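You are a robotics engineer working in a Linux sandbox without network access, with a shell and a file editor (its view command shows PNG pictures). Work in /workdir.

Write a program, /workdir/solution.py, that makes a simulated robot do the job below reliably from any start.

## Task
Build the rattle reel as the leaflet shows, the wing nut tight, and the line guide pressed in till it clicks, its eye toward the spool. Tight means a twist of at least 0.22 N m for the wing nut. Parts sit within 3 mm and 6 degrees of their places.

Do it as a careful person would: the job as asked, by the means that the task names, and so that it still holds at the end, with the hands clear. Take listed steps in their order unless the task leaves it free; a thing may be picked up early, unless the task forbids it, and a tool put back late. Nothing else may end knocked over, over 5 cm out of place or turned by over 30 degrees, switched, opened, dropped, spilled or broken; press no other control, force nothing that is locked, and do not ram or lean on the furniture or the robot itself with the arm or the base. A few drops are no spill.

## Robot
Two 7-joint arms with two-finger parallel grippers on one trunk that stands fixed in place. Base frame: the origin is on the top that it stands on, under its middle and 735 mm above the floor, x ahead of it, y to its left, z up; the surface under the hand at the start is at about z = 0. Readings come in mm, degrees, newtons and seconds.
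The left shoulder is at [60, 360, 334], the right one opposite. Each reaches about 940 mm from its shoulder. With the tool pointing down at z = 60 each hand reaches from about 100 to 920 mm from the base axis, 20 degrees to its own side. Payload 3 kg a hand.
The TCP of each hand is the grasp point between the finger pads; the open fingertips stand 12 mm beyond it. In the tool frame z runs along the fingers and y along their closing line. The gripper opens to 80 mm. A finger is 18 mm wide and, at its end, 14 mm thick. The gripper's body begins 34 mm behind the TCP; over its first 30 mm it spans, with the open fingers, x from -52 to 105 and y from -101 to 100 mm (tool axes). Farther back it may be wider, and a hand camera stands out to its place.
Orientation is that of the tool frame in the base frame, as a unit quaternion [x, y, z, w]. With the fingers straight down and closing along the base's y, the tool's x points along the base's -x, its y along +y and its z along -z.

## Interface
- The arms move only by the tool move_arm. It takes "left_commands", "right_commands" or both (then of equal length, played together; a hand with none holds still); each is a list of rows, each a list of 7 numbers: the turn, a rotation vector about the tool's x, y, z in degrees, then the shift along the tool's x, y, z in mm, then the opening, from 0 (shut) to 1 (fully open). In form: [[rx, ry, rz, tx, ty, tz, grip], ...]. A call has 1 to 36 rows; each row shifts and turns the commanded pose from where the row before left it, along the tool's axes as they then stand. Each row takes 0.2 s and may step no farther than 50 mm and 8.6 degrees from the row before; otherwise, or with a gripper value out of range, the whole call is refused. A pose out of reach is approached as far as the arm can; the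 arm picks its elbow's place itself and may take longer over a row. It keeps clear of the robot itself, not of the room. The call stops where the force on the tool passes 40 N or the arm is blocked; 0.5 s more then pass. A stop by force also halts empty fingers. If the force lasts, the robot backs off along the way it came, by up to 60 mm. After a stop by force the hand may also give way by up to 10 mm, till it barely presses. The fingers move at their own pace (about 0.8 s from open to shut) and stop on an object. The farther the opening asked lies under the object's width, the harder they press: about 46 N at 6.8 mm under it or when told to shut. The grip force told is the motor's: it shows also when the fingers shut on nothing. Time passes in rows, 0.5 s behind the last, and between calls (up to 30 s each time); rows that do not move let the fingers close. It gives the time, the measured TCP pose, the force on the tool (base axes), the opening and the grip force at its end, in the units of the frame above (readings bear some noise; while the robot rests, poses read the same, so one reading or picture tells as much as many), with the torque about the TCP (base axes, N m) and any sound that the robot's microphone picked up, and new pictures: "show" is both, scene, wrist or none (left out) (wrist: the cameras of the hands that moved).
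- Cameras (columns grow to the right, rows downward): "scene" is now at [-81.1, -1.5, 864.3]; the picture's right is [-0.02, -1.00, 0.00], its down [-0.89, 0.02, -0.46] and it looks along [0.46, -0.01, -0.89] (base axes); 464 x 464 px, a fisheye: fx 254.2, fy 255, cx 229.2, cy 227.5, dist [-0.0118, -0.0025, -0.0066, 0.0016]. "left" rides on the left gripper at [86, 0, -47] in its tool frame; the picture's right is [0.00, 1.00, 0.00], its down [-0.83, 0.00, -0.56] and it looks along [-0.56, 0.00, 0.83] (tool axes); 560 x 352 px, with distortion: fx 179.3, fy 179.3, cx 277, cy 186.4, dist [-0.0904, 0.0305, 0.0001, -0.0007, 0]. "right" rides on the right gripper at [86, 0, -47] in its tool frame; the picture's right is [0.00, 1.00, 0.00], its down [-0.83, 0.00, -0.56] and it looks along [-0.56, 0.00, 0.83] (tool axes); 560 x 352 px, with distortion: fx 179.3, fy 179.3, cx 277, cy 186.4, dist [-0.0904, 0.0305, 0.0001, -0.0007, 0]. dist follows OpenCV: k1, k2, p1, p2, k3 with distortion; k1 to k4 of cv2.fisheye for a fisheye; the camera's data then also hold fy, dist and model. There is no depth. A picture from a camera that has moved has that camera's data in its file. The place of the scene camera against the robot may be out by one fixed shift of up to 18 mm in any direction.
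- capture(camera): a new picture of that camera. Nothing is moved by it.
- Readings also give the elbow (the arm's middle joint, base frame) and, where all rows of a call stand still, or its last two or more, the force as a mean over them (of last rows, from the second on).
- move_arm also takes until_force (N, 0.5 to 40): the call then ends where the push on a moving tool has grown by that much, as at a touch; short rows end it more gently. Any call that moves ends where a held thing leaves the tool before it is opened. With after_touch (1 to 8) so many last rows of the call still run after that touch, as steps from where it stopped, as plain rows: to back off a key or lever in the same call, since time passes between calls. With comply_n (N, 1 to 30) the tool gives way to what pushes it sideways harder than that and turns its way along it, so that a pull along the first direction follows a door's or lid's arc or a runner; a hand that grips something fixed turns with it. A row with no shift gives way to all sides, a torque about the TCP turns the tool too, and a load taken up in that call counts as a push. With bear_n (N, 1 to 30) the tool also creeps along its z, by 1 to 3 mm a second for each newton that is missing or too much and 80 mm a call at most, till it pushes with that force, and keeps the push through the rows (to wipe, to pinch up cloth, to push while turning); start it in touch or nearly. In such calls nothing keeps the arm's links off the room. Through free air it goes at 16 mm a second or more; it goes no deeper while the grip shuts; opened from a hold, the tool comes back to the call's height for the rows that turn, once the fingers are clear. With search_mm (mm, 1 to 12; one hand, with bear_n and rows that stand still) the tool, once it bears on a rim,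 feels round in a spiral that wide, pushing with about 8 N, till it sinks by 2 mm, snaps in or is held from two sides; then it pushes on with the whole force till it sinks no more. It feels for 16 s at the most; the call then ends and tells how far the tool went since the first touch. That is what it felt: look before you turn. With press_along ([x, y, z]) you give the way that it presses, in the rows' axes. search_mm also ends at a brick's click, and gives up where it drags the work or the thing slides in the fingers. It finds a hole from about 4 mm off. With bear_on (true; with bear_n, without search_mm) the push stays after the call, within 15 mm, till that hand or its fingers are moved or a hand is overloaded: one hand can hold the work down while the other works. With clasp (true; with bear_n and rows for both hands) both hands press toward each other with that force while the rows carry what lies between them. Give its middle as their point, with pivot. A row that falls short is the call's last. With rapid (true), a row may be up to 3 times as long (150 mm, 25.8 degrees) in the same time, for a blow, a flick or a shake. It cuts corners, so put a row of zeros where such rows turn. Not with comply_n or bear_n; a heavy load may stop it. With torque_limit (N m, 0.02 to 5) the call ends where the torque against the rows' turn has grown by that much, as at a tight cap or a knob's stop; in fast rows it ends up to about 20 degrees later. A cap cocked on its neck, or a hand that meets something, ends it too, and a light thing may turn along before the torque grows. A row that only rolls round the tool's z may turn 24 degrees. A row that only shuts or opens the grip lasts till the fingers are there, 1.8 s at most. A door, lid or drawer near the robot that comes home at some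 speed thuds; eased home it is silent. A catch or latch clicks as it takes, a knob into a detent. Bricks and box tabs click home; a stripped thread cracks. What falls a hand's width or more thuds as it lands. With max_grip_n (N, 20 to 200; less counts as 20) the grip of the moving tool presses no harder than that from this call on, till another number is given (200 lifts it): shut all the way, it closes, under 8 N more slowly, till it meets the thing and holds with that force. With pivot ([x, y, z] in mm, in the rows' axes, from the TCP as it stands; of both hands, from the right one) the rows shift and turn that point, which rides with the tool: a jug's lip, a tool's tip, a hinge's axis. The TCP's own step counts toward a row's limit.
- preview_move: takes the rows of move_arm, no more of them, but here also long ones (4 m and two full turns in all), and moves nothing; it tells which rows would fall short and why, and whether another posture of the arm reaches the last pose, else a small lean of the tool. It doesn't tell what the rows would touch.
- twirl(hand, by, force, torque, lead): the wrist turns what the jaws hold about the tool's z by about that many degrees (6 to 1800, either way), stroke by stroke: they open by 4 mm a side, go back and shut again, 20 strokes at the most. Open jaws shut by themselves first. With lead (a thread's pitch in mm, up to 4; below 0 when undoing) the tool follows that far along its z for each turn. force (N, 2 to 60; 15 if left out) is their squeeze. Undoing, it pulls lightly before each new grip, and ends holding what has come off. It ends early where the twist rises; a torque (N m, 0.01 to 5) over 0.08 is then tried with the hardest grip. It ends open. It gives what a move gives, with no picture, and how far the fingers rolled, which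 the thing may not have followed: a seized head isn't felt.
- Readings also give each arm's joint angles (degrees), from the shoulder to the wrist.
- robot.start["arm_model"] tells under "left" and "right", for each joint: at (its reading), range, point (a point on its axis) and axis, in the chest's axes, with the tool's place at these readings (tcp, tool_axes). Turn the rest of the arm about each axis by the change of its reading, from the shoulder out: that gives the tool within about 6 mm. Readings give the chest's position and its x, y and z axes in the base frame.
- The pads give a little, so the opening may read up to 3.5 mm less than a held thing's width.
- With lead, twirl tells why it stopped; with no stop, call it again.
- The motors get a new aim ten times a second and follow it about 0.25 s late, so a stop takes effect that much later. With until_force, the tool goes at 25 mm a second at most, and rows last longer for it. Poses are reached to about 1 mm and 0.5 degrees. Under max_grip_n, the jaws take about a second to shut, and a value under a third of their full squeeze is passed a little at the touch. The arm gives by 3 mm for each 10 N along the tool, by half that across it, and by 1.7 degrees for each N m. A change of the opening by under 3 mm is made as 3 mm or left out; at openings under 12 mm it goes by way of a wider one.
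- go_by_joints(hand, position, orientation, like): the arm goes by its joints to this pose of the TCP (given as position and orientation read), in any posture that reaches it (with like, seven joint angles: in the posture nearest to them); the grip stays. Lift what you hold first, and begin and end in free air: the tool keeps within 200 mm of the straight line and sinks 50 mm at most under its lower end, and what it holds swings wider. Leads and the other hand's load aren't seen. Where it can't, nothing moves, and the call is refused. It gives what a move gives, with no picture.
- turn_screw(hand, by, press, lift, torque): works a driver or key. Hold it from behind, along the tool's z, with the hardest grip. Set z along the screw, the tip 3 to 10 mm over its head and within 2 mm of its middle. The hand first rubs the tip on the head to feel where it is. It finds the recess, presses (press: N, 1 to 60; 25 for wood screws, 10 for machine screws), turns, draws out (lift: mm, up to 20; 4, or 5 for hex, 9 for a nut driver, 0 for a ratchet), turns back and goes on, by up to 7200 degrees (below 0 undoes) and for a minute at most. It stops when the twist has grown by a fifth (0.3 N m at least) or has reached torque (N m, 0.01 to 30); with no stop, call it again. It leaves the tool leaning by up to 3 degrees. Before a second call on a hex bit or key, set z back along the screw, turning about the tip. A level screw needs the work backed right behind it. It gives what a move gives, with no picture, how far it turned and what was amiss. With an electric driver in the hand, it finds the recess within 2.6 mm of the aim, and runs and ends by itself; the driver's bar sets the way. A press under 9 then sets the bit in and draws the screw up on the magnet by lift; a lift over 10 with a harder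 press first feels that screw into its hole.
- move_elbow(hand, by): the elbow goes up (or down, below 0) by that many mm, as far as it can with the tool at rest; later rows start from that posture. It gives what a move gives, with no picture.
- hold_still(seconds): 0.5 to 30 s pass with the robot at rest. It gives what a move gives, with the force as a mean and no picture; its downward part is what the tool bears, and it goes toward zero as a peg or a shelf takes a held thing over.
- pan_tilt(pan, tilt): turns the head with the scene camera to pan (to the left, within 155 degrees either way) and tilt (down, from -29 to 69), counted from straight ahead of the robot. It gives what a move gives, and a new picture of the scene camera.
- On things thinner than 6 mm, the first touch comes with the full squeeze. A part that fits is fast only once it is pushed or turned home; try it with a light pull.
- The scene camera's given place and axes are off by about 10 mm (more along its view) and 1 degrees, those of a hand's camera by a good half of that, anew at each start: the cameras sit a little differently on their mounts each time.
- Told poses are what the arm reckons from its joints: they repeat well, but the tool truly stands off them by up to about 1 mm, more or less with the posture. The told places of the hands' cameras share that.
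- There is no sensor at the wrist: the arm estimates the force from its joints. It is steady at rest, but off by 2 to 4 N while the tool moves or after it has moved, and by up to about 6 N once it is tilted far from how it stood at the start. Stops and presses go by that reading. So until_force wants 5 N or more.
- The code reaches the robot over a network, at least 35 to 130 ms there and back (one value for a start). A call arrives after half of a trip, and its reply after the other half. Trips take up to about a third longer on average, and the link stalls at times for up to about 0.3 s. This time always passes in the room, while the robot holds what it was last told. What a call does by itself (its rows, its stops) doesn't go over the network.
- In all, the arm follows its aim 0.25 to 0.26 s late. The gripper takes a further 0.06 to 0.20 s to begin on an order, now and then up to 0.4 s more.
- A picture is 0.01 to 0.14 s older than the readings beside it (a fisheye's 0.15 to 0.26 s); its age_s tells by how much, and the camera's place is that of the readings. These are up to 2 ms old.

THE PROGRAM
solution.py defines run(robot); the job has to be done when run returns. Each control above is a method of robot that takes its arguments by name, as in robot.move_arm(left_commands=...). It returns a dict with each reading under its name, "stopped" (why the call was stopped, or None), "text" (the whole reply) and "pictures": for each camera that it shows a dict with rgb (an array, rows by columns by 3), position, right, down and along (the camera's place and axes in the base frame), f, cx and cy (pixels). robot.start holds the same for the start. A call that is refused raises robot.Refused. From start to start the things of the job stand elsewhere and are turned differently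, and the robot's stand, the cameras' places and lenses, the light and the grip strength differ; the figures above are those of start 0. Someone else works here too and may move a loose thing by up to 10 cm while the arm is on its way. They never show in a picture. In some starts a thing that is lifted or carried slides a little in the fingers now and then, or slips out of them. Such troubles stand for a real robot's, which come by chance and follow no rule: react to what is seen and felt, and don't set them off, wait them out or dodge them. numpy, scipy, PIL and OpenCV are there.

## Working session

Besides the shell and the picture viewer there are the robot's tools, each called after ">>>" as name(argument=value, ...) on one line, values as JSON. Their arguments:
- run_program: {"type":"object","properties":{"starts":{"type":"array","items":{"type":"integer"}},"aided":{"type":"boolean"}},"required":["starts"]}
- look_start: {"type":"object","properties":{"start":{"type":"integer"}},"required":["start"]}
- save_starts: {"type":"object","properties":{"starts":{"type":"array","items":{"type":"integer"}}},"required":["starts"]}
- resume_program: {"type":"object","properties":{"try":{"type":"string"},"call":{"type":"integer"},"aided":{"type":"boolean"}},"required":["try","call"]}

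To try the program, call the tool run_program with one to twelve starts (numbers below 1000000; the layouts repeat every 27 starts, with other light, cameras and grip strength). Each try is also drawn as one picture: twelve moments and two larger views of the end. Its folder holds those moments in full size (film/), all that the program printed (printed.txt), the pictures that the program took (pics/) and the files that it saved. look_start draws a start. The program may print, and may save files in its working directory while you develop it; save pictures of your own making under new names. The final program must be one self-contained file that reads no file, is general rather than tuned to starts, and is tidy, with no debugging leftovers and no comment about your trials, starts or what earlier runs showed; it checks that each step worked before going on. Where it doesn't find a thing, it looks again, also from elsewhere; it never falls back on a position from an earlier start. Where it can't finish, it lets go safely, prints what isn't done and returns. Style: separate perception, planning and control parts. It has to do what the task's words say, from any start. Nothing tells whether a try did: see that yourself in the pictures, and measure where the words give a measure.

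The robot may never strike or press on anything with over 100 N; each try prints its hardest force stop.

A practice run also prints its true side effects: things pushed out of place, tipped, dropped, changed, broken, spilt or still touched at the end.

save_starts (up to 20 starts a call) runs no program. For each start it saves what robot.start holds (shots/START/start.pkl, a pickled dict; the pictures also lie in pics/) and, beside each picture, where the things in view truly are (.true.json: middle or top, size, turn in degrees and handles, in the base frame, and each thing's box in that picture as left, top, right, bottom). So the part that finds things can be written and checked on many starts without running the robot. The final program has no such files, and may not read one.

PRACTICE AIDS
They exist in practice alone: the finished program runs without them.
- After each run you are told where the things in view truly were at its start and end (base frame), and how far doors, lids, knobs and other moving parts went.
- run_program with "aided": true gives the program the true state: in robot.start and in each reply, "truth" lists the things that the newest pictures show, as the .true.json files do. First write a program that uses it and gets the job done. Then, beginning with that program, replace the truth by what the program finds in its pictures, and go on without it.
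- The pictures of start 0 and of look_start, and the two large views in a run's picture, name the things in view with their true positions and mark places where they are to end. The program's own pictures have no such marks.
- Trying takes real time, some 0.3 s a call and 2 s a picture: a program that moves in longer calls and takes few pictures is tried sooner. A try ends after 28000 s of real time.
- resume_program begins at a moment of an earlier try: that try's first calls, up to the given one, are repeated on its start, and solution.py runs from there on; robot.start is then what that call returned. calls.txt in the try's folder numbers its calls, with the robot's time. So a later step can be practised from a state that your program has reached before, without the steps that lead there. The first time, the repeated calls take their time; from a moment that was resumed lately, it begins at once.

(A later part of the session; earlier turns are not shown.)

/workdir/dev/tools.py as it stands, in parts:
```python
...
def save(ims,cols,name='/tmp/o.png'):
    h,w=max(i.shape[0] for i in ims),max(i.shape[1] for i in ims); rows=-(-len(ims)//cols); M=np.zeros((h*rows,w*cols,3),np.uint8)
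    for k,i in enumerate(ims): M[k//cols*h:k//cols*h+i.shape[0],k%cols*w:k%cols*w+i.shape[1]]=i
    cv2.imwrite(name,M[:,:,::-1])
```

>>> run_program(starts=[222,249,238,242,245,246,250,237,239,224,243,244], aided=true)

```text
start 222: the program ran to its end; ended at 807 s after 513 calls; force stops 0; side effects: none; picture: runs/058_start222/film.png
truly, at the start (base frame, mm): spool spacer middle [339.0, -129.0, 18.0], turned -168.0 degrees; spool bushing middle [377.0, -111.0, 47.0], turned -45.0 degrees; red spool half middle [144.0, -69.0, 34.0], turned -45.0 degrees; cream spool half middle [238.0, 26.0, 24.0], turned -45.0 degrees; reel bell middle [171.0, -267.0, 7.0], turned -179.0 degrees; reel bell middle [380.0, -60.0, 21.0], turned -138.0 degrees; reel bell middle [301.0, -409.0, 9.0], turned -159.0 degrees; spool rung middle [451.0, -249.0, 42.0], turned -45.0 degrees; spool rung middle [487.0, -284.0, 42.0], turned -45.0 degrees; spool rung middle [522.0, -320.0, 42.0], turned -45.0 degrees; spool rung middle [490.0, -210.0, 42.0], turned -45.0 degrees; spool rung middle [525.0, -245.0, 42.0], turned -45.0 degrees; spool rung middle [561.0, -281.0, 42.0], turned -45.0 degrees; drag washer middle [419.0, -153.0, 22.0], turned -45.0 degrees; wing nut middle [327.0, -371.0, 22.0], turned 62.0 degrees; line guide middle [430.0, -411.0, 49.0], turned -45.0 degrees
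truly, at the end (base frame, mm): spool bushing middle [304.0, -215.0, 78.0], turned 161.0 degrees; red spool half middle [304.0, -215.0, 65.0], turned 75.0 degrees; cream spool half middle [238.0, 25.0, 24.0], turned -45.0 degrees; reel bell middle [171.0, -267.0, 7.0], turned -179.0 degrees; reel bell middle [288.0, -231.0, 64.0], turned -175.0 degrees; reel bell middle [298.0, -195.0, 64.0], turned -96.0 degrees; spool rung middle [451.0, -249.0, 42.0], turned -45.0 degrees; spool rung middle [487.0, -284.0, 42.0], turned -45.0 degrees; spool rung middle [522.0, -320.0, 42.0], turned -45.0 degrees; spool rung middle [490.0, -210.0, 42.0], turned -45.0 degrees; spool rung middle [525.0, -245.0, 42.0], turned -45.0 degrees; spool rung middle [561.0, -281.0, 42.0], turned -45.0 degrees; drag washer middle [419.0, -153.0, 22.0], turned -45.0 degrees; wing nut middle [284.0, -61.0, 22.0], turned -150.0 degrees; line guide middle [430.0, -411.0, 49.0], turned -45.0 degrees; reel leaflet middle [504.0, 27.0, 133.0], turned -45.0 degrees
Trying again: the spacer isn't where it was.
Trying again: the bushing didn't stay in its place.
  ELBOW left [326.8 -11.6 140.6] [146.7  39.  -77.2 148.9 -75.8  22.1 -29.4] [121.4  14.8 -51.8 148.  -91.   45.4 -25.7] True
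Trying again: no bell lies where a hand can take it.
Trying again: no bell lies where a hand can take it.
FAIL at 5 call 513 le     raise Stuck(f"the work doesn't get on to the {step.name}") <run_path>.Stuck: the work doesn't get on to the bell

start 249: the program ran to its end; ended at 666 s after 426 calls; force stops 0; side effects: none; picture: runs/058_start249/film.png
truly, at the start (base frame, mm): spool spacer middle [339.0, -129.0, 18.0], turned -168.0 degrees; spool bushing middle [377.0, -111.0, 47.0], turned -45.0 degrees; red spool half middle [144.0, -69.0, 34.0], turned -45.0 degrees; cream spool half middle [238.0, 26.0, 24.0], turned -45.0 degrees; reel bell middle [171.0, -267.0, 7.0], turned -179.0 degrees; reel bell middle [380.0, -60.0, 21.0], turned -138.0 degrees; reel bell middle [301.0, -409.0, 9.0], turned -159.0 degrees; spool rung middle [451.0, -249.0, 42.0], turned -45.0 degrees; spool rung middle [487.0, -284.0, 42.0], turned -45.0 degrees; spool rung middle [522.0, -320.0, 42.0], turned -45.0 degrees; spool rung middle [490.0, -210.0, 42.0], turned -45.0 degrees; spool rung middle [525.0, -245.0, 42.0], turned -45.0 degrees; spool rung middle [561.0, -281.0, 42.0], turned -45.0 degrees; drag washer middle [419.0, -153.0, 22.0], turned -45.0 degrees; wing nut middle [327.0, -371.0, 22.0], turned 62.0 degrees; line guide middle [430.0, -411.0, 49.0], turned -45.0 degrees
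truly, at the end (base frame, mm): spool bushing middle [304.0, -215.0, 78.0], turned -68.0 degrees; red spool half middle [304.0, -215.0, 65.0], turned 75.0 degrees; cream spool half middle [238.0, 26.0, 24.0], turned -45.0 degrees; reel bell middle [171.0, -267.0, 7.0], turned -179.0 degrees; reel bell middle [290.0, -231.0, 64.0], turned -175.0 degrees; reel bell middle [298.0, -194.0, 64.0], turned -98.0 degrees; spool rung middle [451.0, -249.0, 42.0], turned -45.0 degrees; spool rung middle [487.0, -284.0, 42.0], turned -45.0 degrees; spool rung middle [522.0, -320.0, 42.0], turned -45.0 degrees; spool rung middle [490.0, -210.0, 42.0], turned -45.0 degrees; spool rung middle [525.0, -245.0, 42.0], turned -45.0 degrees; spool rung middle [561.0, -281.0, 42.0], turned -45.0 degrees; drag washer middle [419.0, -153.0, 22.0], turned -45.0 degrees; wing nut middle [284.0, -61.0, 22.0], turned -150.0 degrees; line guide middle [430.0, -411.0, 49.0], turned -45.0 degrees; reel leaflet middle [504.0, 27.0, 133.0], turned -45.0 degrees
Trying again: no bell lies where a hand can take it.
Trying again: no bell lies where a hand can take it.
FAIL at 5 call 426 le     raise Stuck(f"the work doesn't get on to the {step.name}") <run_path>.Stuck: the work doesn't get on to the bell

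start 238: the program ran to its end; ended at 967 s after 608 calls; force stops 0; side effects: none; picture: runs/058_start238/film.png
truly, at the start (base frame, mm): spool spacer middle [334.0, -113.0, 18.0], turned -45.0 degrees; spool bushing middle [377.0, -111.0, 47.0], turned -45.0 degrees; red spool half middle [92.0, -133.0, 34.0], turned 10.0 degrees; cream spool half middle [242.0, -14.0, 24.0], turned 47.0 degrees; reel bell middle [499.0, -371.0, 21.0], turned -24.0 degrees; reel bell middle [576.0, -341.0, 9.0], turned -31.0 degrees; reel bell middle [408.0, -469.0, 9.0], turned 46.0 degrees; spool rung middle [451.0, -249.0, 42.0], turned -45.0 degrees; spool rung middle [486.0, -284.0, 42.0], turned -45.0 degrees; spool rung middle [522.0, -320.0, 42.0], turned -45.0 degrees; spool rung middle [490.0, -210.0, 42.0], turned -45.0 degrees; spool rung middle [525.0, -245.0, 42.0], turned -45.0 degrees; spool rung middle [561.0, -281.0, 42.0], turned -45.0 degrees; drag washer middle [419.0, -153.0, 22.0], turned -45.0 degrees; wing nut middle [234.0, -267.0, 22.0], turned -57.0 degrees; line guide middle [430.0, -412.0, 49.0], turned -45.0 degrees
truly, at the end (base frame, mm): red spool half middle [303.0, -216.0, 65.0], turned -43.0 degrees; cream spool half middle [302.0, -216.0, 99.0], turned 76.0 degrees; reel bell middle [288.0, -232.0, 64.0], turned 28.0 degrees; spool rung middle [266.0, -227.0, 73.0], turned -28.0 degrees; spool rung middle [294.0, -253.0, 73.0], turned -134.0 degrees; wing nut middle [193.0, -278.0, 7.0], turned -32.0 degrees; reel bracket middle [287.0, -199.0, 70.0], turned -45.0 degrees; reel parts board middle [320.0, -168.0, 18.0], turned -45.0 degrees; polish jar middle [225.0, -447.0, -252.0], turned -87.0 degrees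; reel leaflet middle [521.0, 22.0, 133.0], turned -45.0 degrees; cleaner bottle middle [272.0, -499.0, -236.0], turned -45.0 degrees
  SHOVE left [ 262.  -290.2   25.5] [ 219.8 -254.8   25.5] [ 0.  0. -1.]
Trying again: no wing nut lies where a hand can take it.
Trying again: no wing nut lies where a hand can take it.
FAIL at 14 call 608    raise Stuck(f"the work doesn't get on to the {step.name}") <run_path>.Stuck: the work doesn't get on to the wing nut

start 242: the program ran to its end; ended at 360 s after 231 calls; force stops 0; side effects: none; picture: runs/058_start242/film.png
truly, at the start (base frame, mm): spool bushing middle [377.0, -111.0, 47.0], turned -45.0 degrees; red spool half middle [79.0, -111.0, 34.0], turned -89.0 degrees; cream spool half middle [238.0, 26.0, 24.0], turned -45.0 degrees; reel bell middle [358.0, -314.0, 21.0], turned 22.0 degrees; reel bell middle [532.0, -424.0, 9.0], turned 63.0 degrees; reel bell middle [369.0, -451.0, 9.0], turned -103.0 degrees; spool rung middle [451.0, -249.0, 42.0], turned -45.0 degrees; spool rung middle [487.0, -284.0, 42.0], turned -45.0 degrees; spool rung middle [522.0, -320.0, 42.0], turned -45.0 degrees; spool rung middle [490.0, -210.0, 42.0], turned -45.0 degrees; spool rung middle [525.0, -245.0, 42.0], turned -45.0 degrees; spool rung middle [561.0, -281.0, 42.0], turned -45.0 degrees; drag washer middle [419.0, -153.0, 22.0], turned -45.0 degrees; line guide middle [430.0, -411.0, 49.0], turned -45.0 degrees; reel leaflet middle [512.0, 16.0, 133.0], turned -42.0 degrees; orange cloth middle [659.0, -479.0, 22.0], its own corners [[566.0, -492.0, 13.0], [646.0, -501.0, 1.0], [671.0, -584.0, 20.0], [679.0, -371.0, 1.0]], 25% lying open
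truly, at the end (base frame, mm): spool spacer middle [92.0, 19.0, 11.0], turned 41.0 degrees; red spool half middle [79.0, -111.0, 34.0], turned -89.0 degrees; cream spool half middle [238.0, 26.0, 24.0], turned -45.0 degrees; wing nut middle [212.0, -307.0, 10.0], turned -170.0 degrees; reel bracket middle [288.0, -199.0, 70.0], turned -45.0 degrees; reel parts board middle [320.0, -168.0, 18.0], turned -45.0 degrees; reel leaflet middle [512.0, 16.0, 133.0], turned -42.0 degrees; beads middle [-217.0, 271.0, 9.0], turned -45.0 degrees
Trying again: no spacer lies where a hand can take it.
Trying again: no spacer lies where a hand can take it.
FAIL at 0 call 231      raise Stuck(f"the work doesn't get on to the {step.name}") <run_path>.Stuck: the work doesn't get on to the spacer

start 245: the program ran to its end; ended at 925 s after 583 calls; force stops 0; side effects: none; picture: runs/058_start245/film.png
truly, at the start (base frame, mm): spool spacer middle [180.0, -211.0, 18.0], turned 25.0 degrees; spool bushing middle [377.0, -111.0, 47.0], turned -45.0 degrees; red spool half middle [98.0, -134.0, 34.0], turned -145.0 degrees; cream spool half middle [181.0, 23.0, 24.0], turned -179.0 degrees; reel bell middle [447.0, -351.0, 21.0], turned -158.0 degrees; reel bell middle [278.0, -351.0, 7.0], turned -29.0 degrees; reel bell middle [487.0, -441.0, 9.0], turned -96.0 degrees; spool rung middle [451.0, -249.0, 42.0], turned -45.0 degrees; spool rung middle [487.0, -284.0, 42.0], turned -45.0 degrees; spool rung middle [522.0, -320.0, 42.0], turned -45.0 degrees; spool rung middle [490.0, -210.0, 42.0], turned -45.0 degrees; spool rung middle [525.0, -245.0, 42.0], turned -45.0 degrees; spool rung middle [561.0, -281.0, 42.0], turned -45.0 degrees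; drag washer middle [419.0, -153.0, 22.0], turned -45.0 degrees; wing nut middle [598.0, -257.0, 22.0], turned -41.0 degrees; line guide middle [430.0, -411.0, 49.0], turned -45.0 degrees
truly, at the end (base frame, mm): red spool half middle [303.0, -215.0, 65.0], turned -165.0 degrees; cream spool half middle [304.0, -215.0, 99.0], turned -165.0 degrees; spool rung middle [313.0, -178.0, 73.0], turned -45.0 degrees; spool rung middle [277.0, -187.0, 73.0], turned -61.0 degrees; spool rung middle [340.0, -205.0, 73.0], turned -119.0 degrees; spool rung middle [294.0, -251.0, 73.0], turned -104.0 degrees; spool rung middle [330.0, -241.0, 73.0], turned -60.0 degrees; drag washer middle [304.0, -214.0, 113.0], turned -18.0 degrees; wing nut middle [304.0, -215.0, 125.0], turned -137.0 degrees; line guide middle [248.0, -157.0, 52.0], turned -44.0 degrees
The bell was felt to go in, but can't be seen there.
  STOP 380 [180.2  22.6  61.6] stopped in row 6 (left hand): the held thing left the tool; the commanded pose is now the 
Trying again: the cream half slipped out of the fingers.
  screwed True 2259 -0.29
END call 583 t 925 short 0 0

start 246: the program ran to its end; ended at 909 s after 605 calls; force stops 0; side effects: none; picture: runs/058_start246/film.png
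truly, at the start (base frame, mm): spool spacer middle [327.0, -105.0, 18.0], turned 92.0 degrees; spool bushing middle [377.0, -111.0, 47.0], turned -45.0 degrees; red spool half middle [144.0, -69.0, 34.0], turned -45.0 degrees; cream spool half middle [251.0, 12.0, 24.0], turned 63.0 degrees; reel bell middle [345.0, -359.0, 21.0], turned 97.0 degrees; reel bell middle [593.0, -319.0, 7.0], turned -118.0 degrees; reel bell middle [393.0, -189.0, 21.0], turned -91.0 degrees; spool rung middle [451.0, -249.0, 42.0], turned -45.0 degrees; spool rung middle [487.0, -284.0, 42.0], turned -45.0 degrees; spool rung middle [522.0, -320.0, 42.0], turned -45.0 degrees; spool rung middle [490.0, -210.0, 42.0], turned -45.0 degrees; spool rung middle [525.0, -245.0, 42.0], turned -45.0 degrees; spool rung middle [561.0, -281.0, 42.0], turned -45.0 degrees; drag washer middle [419.0, -153.0, 22.0], turned -45.0 degrees; line guide middle [430.0, -411.0, 49.0], turned -45.0 degrees; reel leaflet middle [512.0, 18.0, 133.0], turned -43.0 degrees
truly, at the end (base frame, mm): red spool half middle [302.0, -214.0, 65.0], turned 76.0 degrees; cream spool half middle [302.0, -214.0, 99.0], turned 16.0 degrees; spool rung middle [266.0, -224.0, 73.0], turned 78.0 degrees; spool rung middle [275.0, -187.0, 73.0], turned -61.0 degrees; spool rung middle [329.0, -240.0, 73.0], turned -60.0 degrees; spool rung middle [339.0, -203.0, 73.0], turned -28.0 degrees; spool rung middle [312.0, -177.0, 73.0], turned -102.0 degrees; drag washer middle [303.0, -214.0, 113.0], turned -93.0 degrees; wing nut middle [303.0, -214.0, 125.0], turned 85.0 degrees; line guide middle [247.0, -157.0, 52.0], turned -46.0 degrees; reel leaflet middle [512.0, 18.0, 133.0], turned -43.0 degrees
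  REACH 119 time: 206.2 | left_position: [421.0, 263.1, 429.7] | left_orientation: [0.129, 0.992, 0.002, -0.008] | left_wrist_force: [1.5, 0.0, 0.1] | left_wrist_torque: [0.04, 0.09, 0.07] | left_width: 20.5 | left_grasp_for
  ELBOW right [291.4 -75.  123. ] [ 124.6   33.3  -32.9  156.6   90.2  -33.  -173.2] [ 124.4   33.1  -32.8  156.7   90.   -33.  -173.2] True
  REACH 120 time: 207.0 | left_position: [421.3, 263.0, 429.7] | left_orientation: [0.129, 0.992, 0.002, -0.008] | left_wrist_force: [1.4, 0.1, 0.3] | left_wrist_torque: [0.03, 0.1, 0.06] | left_width: 20.5 | left_grasp_forc
  STOP 120 [291.7 -74.9 101.4] reach
Trying again: the arm didn't get there with the bell.
  ELBOW right [ 433.5 -118.4  103.1] [-62.   56.9  65.8 155.8 -16.7   0.8  99.6] [-22.1  16.3  43.7 147.4  88.1  35.5  27.5] True
Trying again: a rung doesn't stand upright.
Trying again: a rung doesn't stand upright.
  screwed True 2233 0.01
END call 605 t 909 short 15 0

start 250: the program ran to its end; ended at 20 s after 6 calls; force stops 0; side effects: none; picture: runs/058_start250/film.png
truly, at the start (base frame, mm): spool spacer middle [449.0, -107.0, 18.0], turned 44.0 degrees; spool bushing middle [377.0, -111.0, 47.0], turned -45.0 degrees; red spool half middle [224.0, -312.0, 30.0], turned -63.0 degrees; cream spool half middle [193.0, -2.0, 24.0], turned -71.0 degrees; reel bell middle [157.0, -233.0, 9.0], turned -77.0 degrees; reel bell middle [345.0, -447.0, 7.0], turned -78.0 degrees; reel bell middle [405.0, -242.0, 21.0], turned -53.0 degrees; spool rung middle [451.0, -249.0, 42.0], turned -45.0 degrees; spool rung middle [487.0, -284.0, 42.0], turned -45.0 degrees; spool rung middle [522.0, -320.0, 42.0], turned -45.0 degrees; spool rung middle [490.0, -210.0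, 42.0], turned -45.0 degrees; spool rung middle [525.0, -245.0, 42.0], turned -45.0 degrees; spool rung middle [561.0, -281.0, 42.0], turned -45.0 degrees; drag washer middle [419.0, -153.0, 22.0], turned -45.0 degrees; wing nut middle [410.0, -304.0, 22.0], turned 91.0 degrees; line guide middle [430.0, -411.0, 49.0], turned -45.0 degrees
truly, at the end (base frame, mm): spool spacer middle [449.0, -107.0, 18.0], turned 44.0 degrees; spool bushing middle [377.0, -111.0, 47.0], turned -45.0 degrees; red spool half middle [224.0, -312.0, 30.0], turned -63.0 degrees; cream spool half middle [193.0, -2.0, 24.0], turned -71.0 degrees; reel bell middle [157.0, -233.0, 9.0], turned -77.0 degrees; reel bell middle [345.0, -447.0, 7.0], turned -78.0 degrees; reel bell middle [405.0, -242.0, 21.0], turned -53.0 degrees; spool rung middle [451.0, -249.0, 42.0], turned -45.0 degrees; spool rung middle [487.0, -284.0, 42.0], turned -45.0 degrees; spool rung middle [522.0, -320.0, 42.0], turned -45.0 degrees; spool rung middle [490.0, -210.0, 42.0], turned -45.0 degrees; spool rung middle [525.0, -245.0, 42.0], turned -45.0 degrees; spool rung middle [561.0, -281.0, 42.0], turned -45.0 degrees; drag washer middle [419.0, -153.0, 22.0], turned -45.0 degrees; wing nut middle [410.0, -304.0, 22.0], turned 91.0 degrees; line guide middle [430.0, -411.0, 49.0], turned -45.0 degrees
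FAIL at None call 6                       ~~~~~~~~~~~^~~~~~~~~~~~~~~~~~ TypeError: unsupported operand type(s) for @: 'NoneType' and 'Pose'

start 237: the program ran to its end; ended at 844 s after 544 calls; force stops 0; side effects: none; picture: runs/058_start237/film.png
truly, at the start (base frame, mm): spool spacer middle [221.0, -260.0, 18.0], turned 43.0 degrees; spool bushing middle [377.0, -111.0, 47.0], turned -45.0 degrees; red spool half middle [144.0, -69.0, 34.0], turned -45.0 degrees; cream spool half middle [238.0, 26.0, 24.0], turned -45.0 degrees; reel bell middle [162.0, -261.0, 9.0], turned -127.0 degrees; reel bell middle [576.0, -249.0, 21.0], turned -111.0 degrees; reel bell middle [252.0, -356.0, 7.0], turned -64.0 degrees; spool rung middle [451.0, -249.0, 42.0], turned -45.0 degrees; spool rung middle [487.0, -284.0, 42.0], turned -45.0 degrees; spool rung middle [522.0, -320.0, 42.0], turned -45.0 degrees; spool rung middle [490.0, -210.0, 42.0], turned -45.0 degrees; spool rung middle [525.0, -245.0, 42.0], turned -45.0 degrees; spool rung middle [561.0, -281.0, 42.0], turned -45.0 degrees; drag washer middle [419.0, -153.0, 22.0], turned -45.0 degrees; wing nut middle [354.0, -303.0, 22.0], turned -50.0 degrees; line guide middle [430.0, -411.0, 49.0], turned -45.0 degrees
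truly, at the end (base frame, mm): red spool half middle [304.0, -214.0, 65.0], turned 71.0 degrees; cream spool half middle [304.0, -214.0, 99.0], turned -49.0 degrees; spool rung middle [292.0, -250.0, 73.0], turned -62.0 degrees; spool rung middle [329.0, -243.0, 73.0], turned -62.0 degrees; spool rung middle [279.0, -186.0, 73.0], turned -48.0 degrees; spool rung middle [266.0, -222.0, 73.0], turned -110.0 degrees; spool rung middle [341.0, -207.0, 73.0], turned -17.0 degrees; spool rung middle [316.0, -179.0, 73.0], turned -93.0 degrees; drag washer middle [304.0, -215.0, 113.0], turned 28.0 degrees; wing nut middle [303.0, -214.0, 125.0], turned -50.0 degrees; reel leaflet middle [523.0, 13.0, 133.0], turned -43.0 degrees
  screwed True 2213 0.18
END call 544 t 844 short 0 0

start 239: the program ran to its end; ended at 926 s after 575 calls; force stops 0; side effects: none; picture: runs/058_start239/film.png
truly, at the start (base frame, mm): spool spacer middle [386.0, -335.0, 18.0], turned 121.0 degrees; spool bushing middle [377.0, -111.0, 47.0], turned -45.0 degrees; red spool half middle [222.0, -291.0, 31.0], turned -129.0 degrees; cream spool half middle [238.0, 26.0, 24.0], turned -45.0 degrees; reel bell middle [454.0, -187.0, 21.0], turned -29.0 degrees; reel bell middle [373.0, -178.0, 21.0], turned 53.0 degrees; reel bell middle [494.0, -334.0, 21.0], turned 146.0 degrees; spool rung middle [451.0, -249.0, 42.0], turned -45.0 degrees; spool rung middle [487.0, -284.0, 42.0], turned -45.0 degrees; spool rung middle [522.0, -320.0, 42.0], turned -45.0 degrees; spool rung middle [490.0, -210.0, 42.0], turned -45.0 degrees; spool rung middle [525.0, -245.0, 42.0], turned -45.0 degrees; spool rung middle [561.0, -281.0, 42.0], turned -45.0 degrees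; drag washer middle [419.0, -153.0, 22.0], turned -45.0 degrees; wing nut middle [577.0, -328.0, 13.0], turned 108.0 degrees; line guide middle [430.0, -411.0, 49.0], turned -45.0 degrees
truly, at the end (base frame, mm): red spool half middle [303.0, -216.0, 65.0], turned -47.0 degrees; cream spool half middle [303.0, -216.0, 99.0], turned -46.0 degrees; spool rung middle [266.0, -225.0, 73.0], turned -20.0 degrees; spool rung middle [292.0, -253.0, 73.0], turned -93.0 degrees; spool rung middle [277.0, -188.0, 73.0], turned -63.0 degrees; spool rung middle [340.0, -207.0, 73.0], turned -46.0 degrees; spool rung middle [329.0, -243.0, 73.0], turned -61.0 degrees; spool rung middle [314.0, -180.0, 73.0], turned -106.0 degrees; drag washer middle [303.0, -215.0, 113.0], turned 55.0 degrees; wing nut middle [304.0, -215.0, 125.0], turned -48.0 degrees; reel leaflet middle [498.0, 27.0, 133.0], turned -43.0 degrees
  screwed True 2228 -0.06
END call 575 t 926 short 0 0

start 224: the program ran to its end; ended at 987 s after 617 calls; force stops 0; side effects: none; picture: runs/058_start224/film.png
truly, at the start (base frame, mm): spool spacer middle [298.0, -104.0, 18.0], turned 158.0 degrees; spool bushing middle [377.0, -111.0, 47.0], turned -45.0 degrees; red spool half middle [84.0, -117.0, 34.0], turned -75.0 degrees; cream spool half middle [210.0, 36.0, 24.0], turned -173.0 degrees; reel bell middle [499.0, -160.0, 21.0], turned -64.0 degrees; reel bell middle [651.0, -296.0, 9.0], turned -45.0 degrees; reel bell middle [573.0, -366.0, 9.0], turned -25.0 degrees; spool rung middle [451.0, -249.0, 42.0], turned -45.0 degrees; spool rung middle [487.0, -284.0, 42.0], turned -45.0 degrees; spool rung middle [522.0, -320.0, 42.0], turned -45.0 degrees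; spool rung middle [490.0, -210.0, 42.0], turned -45.0 degrees; spool rung middle [525.0, -245.0, 42.0], turned -45.0 degrees; spool rung middle [561.0, -281.0, 42.0], turned -45.0 degrees; drag washer middle [419.0, -153.0, 22.0], turned -45.0 degrees; wing nut middle [215.0, -301.0, 7.0], turned 122.0 degrees; line guide middle [430.0, -411.0, 49.0], turned -45.0 degrees
truly, at the end (base frame, mm): red spool half middle [303.0, -213.0, 65.0], turned -46.0 degrees; cream spool half middle [303.0, -213.0, 99.0], turned -106.0 degrees; reel bell middle [298.0, -192.0, 64.0], turned 92.0 degrees; spool rung middle [314.0, -177.0, 73.0], turned -44.0 degrees; spool rung middle [277.0, -186.0, 73.0], turned -62.0 degrees; spool rung middle [340.0, -204.0, 73.0], turned -135.0 degrees; spool rung middle [266.0, -222.0, 73.0], turned -46.0 degrees; drag washer middle [304.0, -213.0, 113.0], turned 74.0 degrees; wing nut middle [304.0, -213.0, 125.0], turned 71.0 degrees; line guide middle [248.0, -157.0, 52.0], turned -45.0 degrees; reel leaflet middle [509.0, 19.0, 133.0], turned -42.0 degrees
  screwed True 2247 -0.1
END call 617 t 986 short 0 0

start 243: the program ran to its end; ended at 953 s after 577 calls; force stops 0; side effects: none; picture: runs/058_start243/film.png
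truly, at the start (base frame, mm): spool spacer middle [93.0, -107.0, 18.0], turned 54.0 degrees; spool bushing middle [377.0, -111.0, 47.0], turned -45.0 degrees; red spool half middle [176.0, -250.0, 31.0], turned -33.0 degrees; cream spool half middle [238.0, 26.0, 24.0], turned -45.0 degrees; reel bell middle [479.0, -337.0, 21.0], turned 136.0 degrees; reel bell middle [469.0, -466.0, 9.0], turned -80.0 degrees; reel bell middle [635.0, -277.0, 9.0], turned -77.0 degrees; spool rung middle [451.0, -249.0, 42.0], turned -45.0 degrees; spool rung middle [487.0, -284.0, 42.0], turned -45.0 degrees; spool rung middle [522.0, -320.0, 42.0], turned -45.0 degrees; spool rung middle [490.0, -210.0, 42.0], turned -45.0 degrees; spool rung middle [525.0, -245.0, 42.0], turned -45.0 degrees; spool rung middle [561.0, -281.0, 42.0], turned -45.0 degrees; drag washer middle [419.0, -153.0, 22.0], turned -45.0 degrees; wing nut middle [497.0, -428.0, 10.0], turned 123.0 degrees; line guide middle [430.0, -411.0, 49.0], turned -45.0 degrees
truly, at the end (base frame, mm): red spool half middle [304.0, -214.0, 65.0], turned -48.0 degrees; cream spool half middle [304.0, -214.0, 99.0], turned -48.0 degrees; spool rung middle [316.0, -178.0, 73.0], turned -61.0 degrees; spool rung middle [292.0, -250.0, 73.0], turned -108.0 degrees; spool rung middle [341.0, -207.0, 73.0], turned -123.0 degrees; spool rung middle [267.0, -223.0, 73.0], turned -49.0 degrees; spool rung middle [278.0, -186.0, 73.0], turned -63.0 degrees; spool rung middle [329.0, -242.0, 73.0], turned 103.0 degrees; drag washer middle [304.0, -215.0, 113.0], turned -47.0 degrees; wing nut middle [304.0, -215.0, 125.0], turned -178.0 degrees; reel leaflet middle [503.0, 30.0, 133.0], turned -47.0 degrees
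  screwed True 2223 0.03
END call 577 t 953 short 0 0

start 244: the program ran to its end; ended at 882 s after 556 calls; force stops 0; side effects: none; picture: runs/058_start244/film.png
truly, at the start (base frame, mm): spool spacer middle [149.0, -185.0, 18.0], turned -154.0 degrees; spool bushing middle [377.0, -111.0, 47.0], turned -45.0 degrees; red spool half middle [293.0, -30.0, 34.0], turned 34.0 degrees; cream spool half middle [178.0, 69.0, 24.0], turned -49.0 degrees; reel bell middle [535.0, -192.0, 21.0], turned 104.0 degrees; reel bell middle [310.0, -346.0, 21.0], turned -41.0 degrees; reel bell middle [269.0, -358.0, 9.0], turned 109.0 degrees; spool rung middle [451.0, -249.0, 42.0], turned -45.0 degrees; spool rung middle [487.0, -284.0, 42.0], turned -45.0 degrees; spool rung middle [522.0, -320.0, 42.0], turned -45.0 degrees; spool rung middle [490.0, -210.0, 42.0], turned -45.0 degrees; spool rung middle [525.0, -245.0, 42.0], turned -45.0 degrees; spool rung middle [561.0, -281.0, 42.0], turned -45.0 degrees; drag washer middle [419.0, -153.0, 22.0], turned -45.0 degrees; wing nut middle [399.0, -471.0, 10.0], turned 147.0 degrees; line guide middle [430.0, -411.0, 49.0], turned -45.0 degrees
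truly, at the end (base frame, mm): red spool half middle [303.0, -214.0, 65.0], turned 70.0 degrees; cream spool half middle [303.0, -214.0, 99.0], turned -170.0 degrees; spool rung middle [290.0, -250.0, 73.0], turned -114.0 degrees; spool rung middle [316.0, -178.0, 73.0], turned -63.0 degrees; spool rung middle [340.0, -207.0, 73.0], turned -122.0 degrees; spool rung middle [278.0, -185.0, 73.0], turned -64.0 degrees; spool rung middle [327.0, -243.0, 73.0], turned -66.0 degrees; drag washer middle [303.0, -214.0, 113.0], turned 0.0 degrees; wing nut middle [303.0, -214.0, 125.0], turned -130.0 degrees; line guide middle [247.0, -157.0, 52.0], turned -45.0 degrees
  screwed True 2221 0.0
END call 556 t 882 short 0 0
```

```bash
cd /workdir; for s in 249 238 242; do echo == $s; head -c 3800 runs/058_start$s/log.txt | cut -c1-220; done; ls runs/058_start250 runs/058_start250/pics
```

```text
== 249
 search red half 7 [(np.float64(0.83), array([143., -69.,  34.]), 0)]
 search cream half 7 [(np.float64(0.82), array([237.,  26.,  24.]), 0)]
 search bell 7 [(np.float64(0.72), array([ 171., -268.,    7.]), 97), (np.float64(0.71), array([ 301., -409.,    9.]), 0), (np.float64(0.42), array([380., -59.,  21.]), 0)]
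 search bell 3 [(np.float64(0.49), array([380., -60.,  21.]), 0)]
 search spacer 7 [(np.float64(0.9), array([ 339., -129.,   19.]), 0), (np.float64(0.41), array([ 65., -83.,  24.]), 89)]
 search wing nut 7 [(np.float64(0.6), array([ 328., -371.,   23.]), 0)]
0 place_part spacer call 49 t 88 short 0
 take l c0.5 lean 0 hd -135>-135 fall 51 agr 0.91 moved [0.2 0.2 0. ] w 22.3/24
 held 0.78 end 51.8 d [-0.1  0.  -0.7] [ 0.1  1.1 -0. ] off [0.3 0.2 0.4] 
 seen True 0.93 n102 [0.2 0.1 0.7] true (array([-0.1, -0.8, -0.9]), -167.0, 0)
1 place_part bushing call 69 t 123 short 0
 take l c2.5 lean 0 hd -120>-135 fall 0 agr 0.47 moved [-0.1 -0.1 -0. ] w 11.2/12
 held 0.84 end 0.0 d [-0.3 -0.1 -0.7] [-0.1  0.5 -0. ] off [ 0.2 -0.3 -0.3] 
 seen True 0.90 n156 [-0.6 -0.3  0.2] true (array([-1.4,  0.4, -0.4]), -70.0, 0)
2 move_away wing nut call 89 t 151 short 0
 take ASIDE tilt 0>0 l c4.3 lean -43 hd 152>-60 fall 0 agr 0.69 moved [-0.3 -0.5  0. ] w 40.0/41
  touch holding [ 0.3 -0.2  0.8] F [ 2.9 -1.2 -0.7]
2 move_away bell call 106 t 179 short 0
 no transfer
2 place_part red half call 118 t 193 short 8
 search bell 0 []
 search bell 7 [(np.float64(0.75), array([ 172., -268.,    7.]), 97)]
 take l c2.4 lean 0 hd 172>-67 fall 8 agr 0.78 moved [ 0.4  0.2 -0. ] w 21.2/22
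 held 0.65 end 9.1 d [-0.  -0.  -0.7] [-0.1  1.2 -0.2] off [ 1.  -0.3  0.1] 
 seen True 0.63 n582 [-0.4 -0.5 -0.8] true (array([-1.2, -0.5, -0.9]), 75.0, 0)
3 place_part bell call 171 t 287 short 8
 take l c1.9 lean -20 hd -101>-135 fall 0 agr 0.57 moved [ 0.9 -0.5 -0. ] w 14.0/14
 held 0.61 end 3.0 d [ 0.1  0.1 -0.7] [0.1 0.8 0. ] off [ 1.1 -0.2 -0.6] yaw -164.7
 seen False 0.04 n14 [ 0.1 -0.  -0.1] true None
 seen True 0.56 n64 [0.3 0.4 0.4] true (array([ 0.2, -0.2, -0.2]), -175.0, 0)
4 place_part bell call 198 t 323 short 8
 take l c2.6 lean 19 hd -134>-75 fall 7 agr 0.77 moved [-0.3  0.2 -0. ] w 13.3/14
 held 0.75 end 5.8 d [0.1 0.  0.8] [ 0.   0.6 -0. ] off [ 0.7 -0.9 -0.2] yaw -164.8
 seen True 0.65 n81 [-0.2 -0.4  0.8] true (array([-1.2, -0.2, -0.2]), -98.0, 0)
5 place_part bell call 218 t 350 short 8
 no transfer
5 place_part bell call 226 t 360 short 12
 no transfer
5 place_part bell call 230 t 360 short 16
 no transfer
5 place_part bell call 234 t 360 short 20
Trying again: no bell lies where a hand can take it.
5 place_part bell call 234 t 360 short 20
 search bell 0 []
 search bell 7 [(np.float64(0.73), array([ 172., -269.,    8.]), 97)]
 no transfer
5 place_part bell call 275 t 436 short 24
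 no transfer
5 place_part bell call 279 t 436 short 28
 no transfer
5 place_part bell call 283 t 436 short 32
Trying again: no bell lies where a hand can take it.
5 place_part bell call 283 t 436 short 32
 search bell 0 []
 search bell 7 [(np.float64(0.75), array([ 172., -269.,    8.]), 97)]
 no transfer
5 place_part bell call 324 t 511 short 36
 no transfer
5 place_part bell call 328 t 511 short 40
 no transfer
5 place_part bell call 332 t 511 short 44
Trying again: no bell lies where a hand can take it.
5 place_part bell call 332 t 511 short 44
 search bell 0 []
 search bell 7 [(np.float64(0.71), array([ 172., -268.,    8.]), 97)]
 no transfer
5 place_part bell call 373 t 587 short 48
 no transfer
5 place_part bell call 377 t 587 short 52
 no transfer
5 place_part bell call 381 t 587 short 56
Trying again: no bell lies where a hand can take it.
5 place_part bell call 381 t 587 short 56
 search bell 0 []
 search bell 7 [(np.float64(0.73), array([ 172., -269.,    8.]), 97)
== 238
 search red half 7 [(np.float64(0.38), array([241., -14.,  34.]), 0)]
 search red half 3 []
 search cream half 7 [(np.float64(0.76), array([241., -14.,  24.]), 0)]
 search bell 7 [(np.float64(0.63), array([ 576., -339.,    9.]), 0), (np.float64(0.55), array([ 409., -468.,    9.]), 0), (np.float64(0.4), array([ 500., -369.,   21.]), 0)]
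 search bell 3 [(np.float64(0.53), array([ 500., -370.,   21.]), 0)]
 search spacer 7 [(np.float64(0.88), array([ 333., -113.,   18.]), 0), (np.float64(0.42), array([ 680., -106.,   12.]), 89)]
 search wing nut 7 [(np.float64(0.66), array([ 234., -267.,   22.]), 0)]
0 place_part spacer call 66 t 112 short 0
 search red half 7 [(np.float64(0.8), array([  93., -134.,   34.]), 0)]
 take l c1.2 lean 0 hd -150>-15 fall 51 agr 0.93 moved [ 0.6 -0.2  0. ] w 22.4/24
 held 0.77 end 51.8 d [-0.1 -0.  -0.9] [-0.1  0.5  0. ] off [ 1.   0.1 -0.2] 
 seen True 0.90 n103 [-0.1 -0.4  0.5] true (array([-1.2,  0.2, -0.7]), 92.0, 0)
1 place_part bushing call 118 t 206 short 0
 take l c2.5 lean 0 hd -15>-15 fall 0 agr 0.46 moved [ 0.4 -0.1  0. ] w 11.6/12
 held 0.92 end 0.0 d [-0.1 -0.  -1.3] [-0.3 -0.1 -0. ] off [ 0.9  0.3 -0.2] 
 seen True 0.70 n156 [ 0.6 -0.   0.3] true (array([-0.8,  0.3, -0.2]), -38.0, 0)
2 move_away wing nut call 138 t 235 short 0
 no transfer
  SHOVE left [ 262.  -290.2   25.5] [ 219.8 -254.8   25.5] [ 0.  0. -1.]
2 place_part red half call 154 t 262 short 4
 search wing nut 3 [(np.float64(0.63), array([ 194., -279.,    8.]), 123)]
 take l c2.0 lean 0 hd -27>-82 fall 8 agr 0.78 moved [-0.9 -0.9  0. ] w 21.3/22
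 held 0.70 end 9.2 d [-0.3 -0.1 -0.3] [-0.3  1.5  0.2] off [ 1.1 -0.6 -0.1] 
 seen True 0.75 n582 [-0.6  0.  -0.3] true (array([-1.5,  0.3, -0.7]), -45.0, 0)
3 place_part bell call 190 t 321 short 7
 take ASIDE tilt 0>0 r c1.2 lean 0 hd 54>45 fall 0 agr 0.56 moved [ 0.2 -0.3 -0. ] w 13.5/14
 search bell 1 []
3 place_part bell call 211 t 366 short 7
 take l c2.6 lean -19 hd 165>-135 fall 0 agr 0.56 moved [-0.2  0.1  0. ] w 13.5/14
 held 0.73 end 3.0 d [ 0.  -0.  -0.3] [0.1 0.9 0. ] off [ 1.  -0.4 -0.7] yaw -44.8
 seen False 0.82 n10 [-0.2  0.2  0.1] true (array([-1.3,  0.1,  0.2]), 26.0, 0)
 seen True 0.78 n44 [-0.3  0.4 -0.3] true (array([-1. ,  0.3,  0.2]), 26.0, 0)
4 place_part bell call 242 t 412 short 7
 take r c3.3 lean -43 hd -30>105 fall 0 agr 0.65 moved [ 0.8 -0.9 -0. ] w 13.9/14
 held 0.49 end 3.0 d [-0.   0.1 -0.1] [ 0. -0.  0.] off [-0.2  0.3 -0.8] yaw -45.0
 seen False 0.23 n87 [ 0.2 -0.2 -0.1] true (array([ 1.8, -1.5,  0.3]), 104.0, 0)
 seen False 0.34 n68 [ 0.  -0.  -0.1] true (array([ 1.8, -1.4,  0.3]), 104.0, 0)
 seen True 0.44 n78 [ 0.3 -0.3  0.1] true (array([ 1.7, -1.2,  0.3]), 104.0, 0)
5 place_part bell call 275 t 460 short 7
 take r c2.8 lean -19 hd -135>-15 fall 0 agr 0.60 moved [-0.2 -0.5  0. ] w 13.9/14
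 held 0.74 end 3.0 d [-0.  -0.1 -0.1] [0.1 0.3 0. ] off [ 1.   0.2 -0.6] yaw -44.8
 seen False 0.53 n11 [ 0.  -0.1  0.1] true (array([-1.4, -0.4,  0.2]), 166.0, 0)
 seen False 0.27 n70 [-0.2 -0.  -0.1] true (array([-1.5, -0.3,  0.2]), 166.0, 0)
 seen True 0.49 n77 [0.7 0.3 0.1] true (array([-1.4, -0.3,  0.2]), 166.0, 0)
6 place_part rung call 306 t 501 short 7
 take l c0.6 lean 0 hd -60>-60 fall 0 agr 0.43 moved [ 0.1 -0.2  0. ] w 8.9/10
 held 0.91 end 3.0 d [-0.  -0.1 -0.7] [0.2 0.5 0. ] off [ 0.7  0.4 -0.7] yaw -45.1
 seen True 0.95 n70 [ 0.2 -0.2  1. ] true (array([-0.3, -0.1,  0.2]), -45.0, 0)
7 place_part rung call 333 t 542 short 7
 take l c0.0 lean 0 hd -45>-30 fall 0 agr 0.39 moved [ 0.3 -0.3 -0. ] w 8.9/10
 held 0.90 end 3.0 d [ 0.  -0.2 -0.9] [ 0.2  0.8 -0. ] off [ 0.9  0.  -0.6] yaw -45.0
 seen True 0.96 n96 [0.3 0.  0.9] true (array([-0.1, -0.2,  0. ]), -30.0, 0)
8 place_part rung call 353 t 569 short 7
 take l c0.1 lean 0 hd -14>-60 fall 0 agr 0.44 moved
== 242
 search red half 7 [(np.float64(0.81), array([  77., -111.,   34.]), 0)]
 search cream half 7 [(np.float64(0.82), array([236.,  25.,  24.]), 0)]
 search bell 7 [(np.float64(0.68), array([ 369., -451.,    9.]), 0), (np.float64(0.62), array([ 532., -424.,    9.]), 0), (np.float64(0.54), array([ 357., -314.,   21.]), 0)]
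 search spacer 7 [(np.float64(0.7), array([91., 19., 12.]), 90), (np.float64(0.37), array([ 216., -307.,   12.]), 90)]
 search wing nut 7 [(np.float64(0.66), array([ 211., -308.,   11.]), 0), (np.float64(0.35), array([98.,  7., 19.]), 123)]
0 place_part spacer call 37 t 57 short 0
Trying again: no spacer lies where a hand can take it.
0 place_part spacer call 37 t 57 short 0
 search spacer 3 [(np.float64(0.7), array([92., 19., 12.]), 91)]
Trying again: no spacer lies where a hand can take it.
0 place_part spacer call 58 t 123 short 0
 search spacer 3 [(np.float64(0.73), array([92., 19., 12.]), 89)]
Trying again: no spacer lies where a hand can take it.
0 place_part spacer call 75 t 154 short 0
 search spacer 3 [(np.float64(0.75), array([91., 19., 12.]), 89)]
Trying again: no spacer lies where a hand can take it.
0 place_part spacer call 87 t 172 short 0
 search spacer 3 [(np.float64(0.71), array([91., 18., 12.]), 90)]
Trying again: no spacer lies where a hand can take it.
0 place_part spacer call 99 t 189 short 0
 search spacer 3 [(np.float64(0.75), array([91., 18., 12.]), 89)]
Trying again: no spacer lies where a hand can take it.
0 place_part spacer call 111 t 205 short 0
 search spacer 3 [(np.float64(0.76), array([91., 18., 12.]), 89)]
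Trying again: no spacer lies where a hand can take it.
0 place_part spacer call 123 t 221 short 0
 search spacer 3 [(np.float64(0.76), array([91., 18., 12.]), 89)]
Trying again: no spacer lies where a hand can take it.
0 place_part spacer call 135 t 236 short 0
 search spacer 3 [(np.float64(0.73), array([91., 18., 12.]), 90)]
Trying again: no spacer lies where a hand can take it.
0 place_part spacer call 147 t 253 short 0
 search spacer 3 [(np.float64(0.75), array([91., 18., 12.]), 89)]
Trying again: no spacer lies where a hand can take it.
0 place_part spacer call 159 t 268 short 0
 search spacer 3 [(np.float64(0.76), array([91., 18., 12.]), 90)]
Trying again: no spacer lies where a hand can take it.
0 place_part spacer call 171 t 283 short 0
 search spacer 3 [(np.float64(0.75), array([91., 18., 12.]), 91)]
Trying again: no spacer lies where a hand can take it.
0 place_part spacer call 183 t 299 short 0
 search spacer 3 [(np.float64(0.76), array([91., 18., 12.]), 89)]
Trying again: no spacer lies where a hand can take it.
0 place_part spacer call 195 t 315 short 0
 search spacer 3 [(np.float64(0.77), array([91., 18., 12.]), 89)]
Trying again: no spacer lies where a hand can take it.
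0 place_part spacer call 207 t 330 short 0
 search spacer 3 [(np.float64(0.77), array([91., 18., 12.]), 89)]
Trying again: no spacer lies where a hand can take it.
0 place_part spacer call 219 t 345 short 0
 search spacer 3 [(np.float64(0.78), array([91., 18., 12.]), 89)]
Trying again: no spacer lies where a hand can take it.
FAIL at 0 call 231      raise Stuck(f"the work doesn't get on to the {step.name}") <run_path>.Stuck: the work doesn't get on to the spacer 
Traceback (most recent call last):
  File "solution.py", line 2620, in run
    MODEL = robot.start; B = Builder(robot, locate_board(robot)); B.build()
                                                                  ~~~~~~~^^
  File "solution.py", line 2450, in build
    self.assemble()
    ~~~~~~~~~~~~~^^
  File "solution.py", line 2458, in assemble
    raise Stuck(f"the work doesn't get on to the {step.name}")
<run_path>.Stuck: the work doesn't get on to the spacer

time: 360.2
left_position: [420.8, 263.0, 429.5]
left_orientation: [0.132, 0
runs/058_start250:
calls.txt
data.pkl
film
film.png
log.txt
pics
printed.txt
solution.py

runs/058_start250/pics:
000_left.json
000_left.png
000_right.json
000_right.png
000_scene.json
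000_scene.png
001_scene.json
001_scene.png
002_scene.json
002_scene.png
003_scene.json
003_scene.png
004_scene.json
004_scene.png
005_scene.json
005_scene.png
006_scene.json
006_scene.png
```

```bash
cd /workdir; python3 -c "
from PIL import Image
ims=[Image.open(f'runs/058_start250/pics/{n}.png').convert('RGB') for n in ['000_scene','001_scene','002_scene']]+[Image.open('runs/058_start242/pics/000_scene.png').convert('RGB')]
W=Image.new('RGB',(928,928))
for k,i in enumerate(ims): W.paste(i,((k%2)*464,(k//2)*464))
W.save('/tmp/o.png')"
```

```text
(no output)
```

View /tmp/o.png

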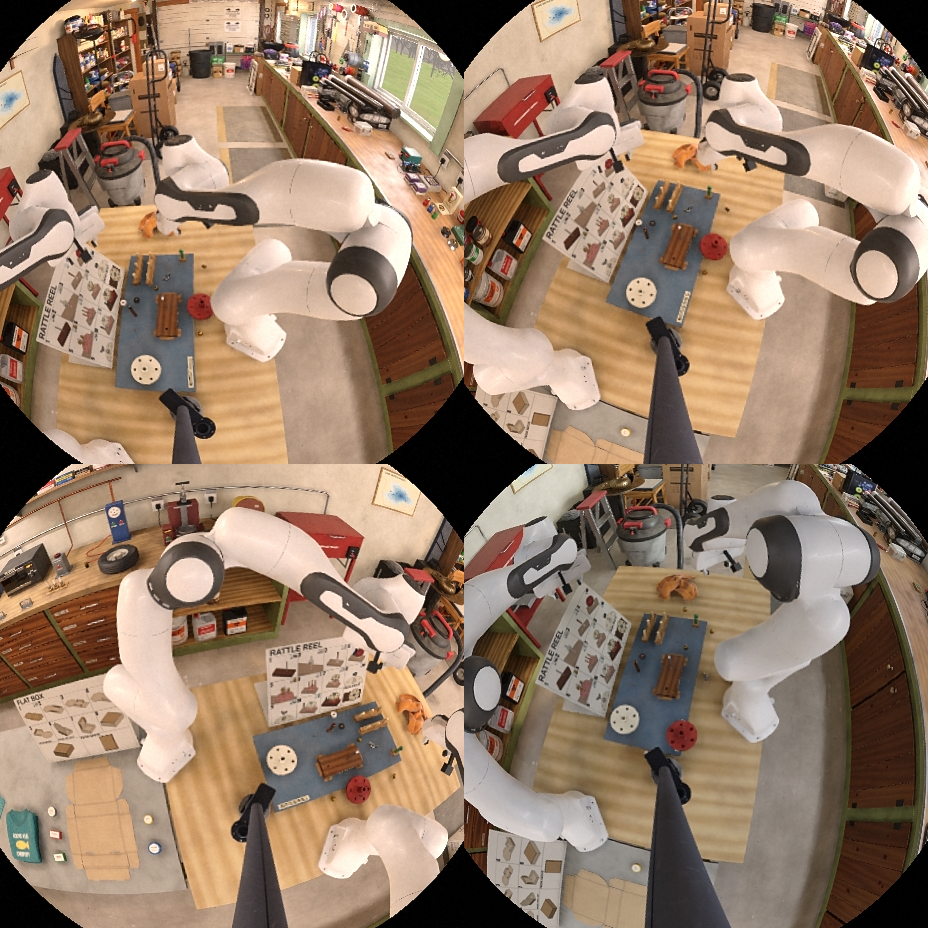

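```bash
cd /workdir; ls shots | tr '\n' ' '; echo; ls runs | sed 's/.*start//' | sort -n | uniq -c | awk '{printf "%s(%d):%s ", $2, $2%27, $1}'; echo; cat dev/off.py
```

```text
0 1 10 11 12 13 14 15 16 17 18 19 2 20 21 22 23 24 25 26 3 4 5 6 7 8 9 
0(0):5 1(1):1 2(2):8 3(3):2 5(5):11 6(6):12 7(7):4 8(8):6 9(9):1 12(12):1 21(21):1 23(23):7 24(24):2 101(20):1 104(23):1 109(1):2 112(4):4 118(10):2 139(4):2 143(8):2 144(9):3 147(12):1 156(21):1 158(23):1 216(0):1 217(1):1 218(2):1 219(3):1 220(4):1 221(5):1 222(6):3 223(7):1 224(8):1 226(10):1 227(11):2 228(12):1 229(13):1 230(14):6 231(15):1 232(16):1 233(17):1 234(18):1 235(19):1 236(20):1 237(21):1 238(22):1 239(23):1 240(24):1 241(25):1 242(26):1 243(0):1 244(1):1 245(2):1 246(3):1 249(6):1 250(7):1 
import sys,time; sys.path.insert(0,'dev')
from tools import *
from tools import _A
def builder(run,k):
    d=pickle.load(open(glob.glob('runs/'+run)[0]+'/data.pkl','rb')); sc,arms=loadstate(d,k)
    for h in arms: arms[h].hand=h
    B=Builder.__new__(Builder); B.scene=sc; B.arms=list(arms.values()); B.rig=_A(); B.rig.arms=arms; B.scout=_A(); B.scout.last_seen={}; B.balks=Counter(); B.shove=lambda part: setattr(B,"shoved",shoves(part,sc,B.arms)); return B
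def show(C,goal,n=4):
    for i in range(n):
        T=C.best()
        if T is None: print('  none'); break
        a,b=C.part.pose@T.grip.pose,T.seat@T.grip.pose
        print('  ','direct' if C.goal is goal else 'aside',T.hand,'c%.1f'%T.cost,'pick hd %.0f'%twist_of(a.R),a.axis,'place',b.p.round(),'hd %.0f'%twist_of(b.R),b.axis,'tilt %.0f'%T.seat.tilt); C.reject(T,False)
```

```bash
cd /workdir; for r in $(ls -d runs/*_start* | awk -F start '{ if ($2%27==26 || $2%27==6 || $2%27==22) print }'); do echo "$r: $(grep -h -E '^(END|FAIL)' $r/log.txt $r/printed.txt 2>/dev/null | head -1 | cut -c1-100)"; done
```

```text
runs/016_start6: FAIL at 5 Traceback (most recent call last):
runs/017_start6: END call 1443 t 284 short 791
runs/018_start6: END call 399 t 631 short 4
runs/022_start6: END call 471 t 776 short 0
runs/023_start6: FAIL at  ^^^^^^^^^^^^^^^^^^^^^^^^^^^^^^^^^^^^^^^^^^^^^^^^^^^^^^^^^^^ TypeError: print() got an unexp
runs/024_start6: FAIL at  ne 1968, in build     raise Stuck(f"the {step.name} isn't in its place") <run_path>.Stuck: 
runs/025_start6: FAIL at  ne 1968, in build     raise Stuck(f"the {step.name} isn't in its place") <run_path>.Stuck: 
runs/026_start6: FAIL at  *k)               ~~~~~^^^^^^^^^^^^^^^^^^^^^   File "solution.py", line 2084, in low     ra
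runs/027_start6: END call 529 t 876 short 0
runs/028_start6: END call 440 t 853 short 0
runs/029_start6: FAIL at  ne 2035, in build     raise Stuck(f"the {step.name} isn't in its place") <run_path>.Stuck: 
runs/030_start6: END call 541 t 930 short 0 ["the guide hasn't clicked"]
runs/052_start222: FAIL at 5 call 750 le     raise Stuck(f"the work doesn't get on to the {step.name}") <run_path>.Stuc
runs/057_start222: FAIL at 5 call 308 le     raise Stuck(f"the work doesn't get on to the {step.name}") <run_path>.Stuc
runs/058_start222: FAIL at 5 call 513 le     raise Stuck(f"the work doesn't get on to the {step.name}") <run_path>.Stuc
runs/058_start238: FAIL at 14 call 608    raise Stuck(f"the work doesn't get on to the {step.name}") <run_path>.Stuck: 
runs/058_start242: FAIL at 0 call 231      raise Stuck(f"the work doesn't get on to the {step.name}") <run_path>.Stuck:
runs/058_start249: FAIL at 5 call 426 le     raise Stuck(f"the work doesn't get on to the {step.name}") <run_path>.Stuc
```

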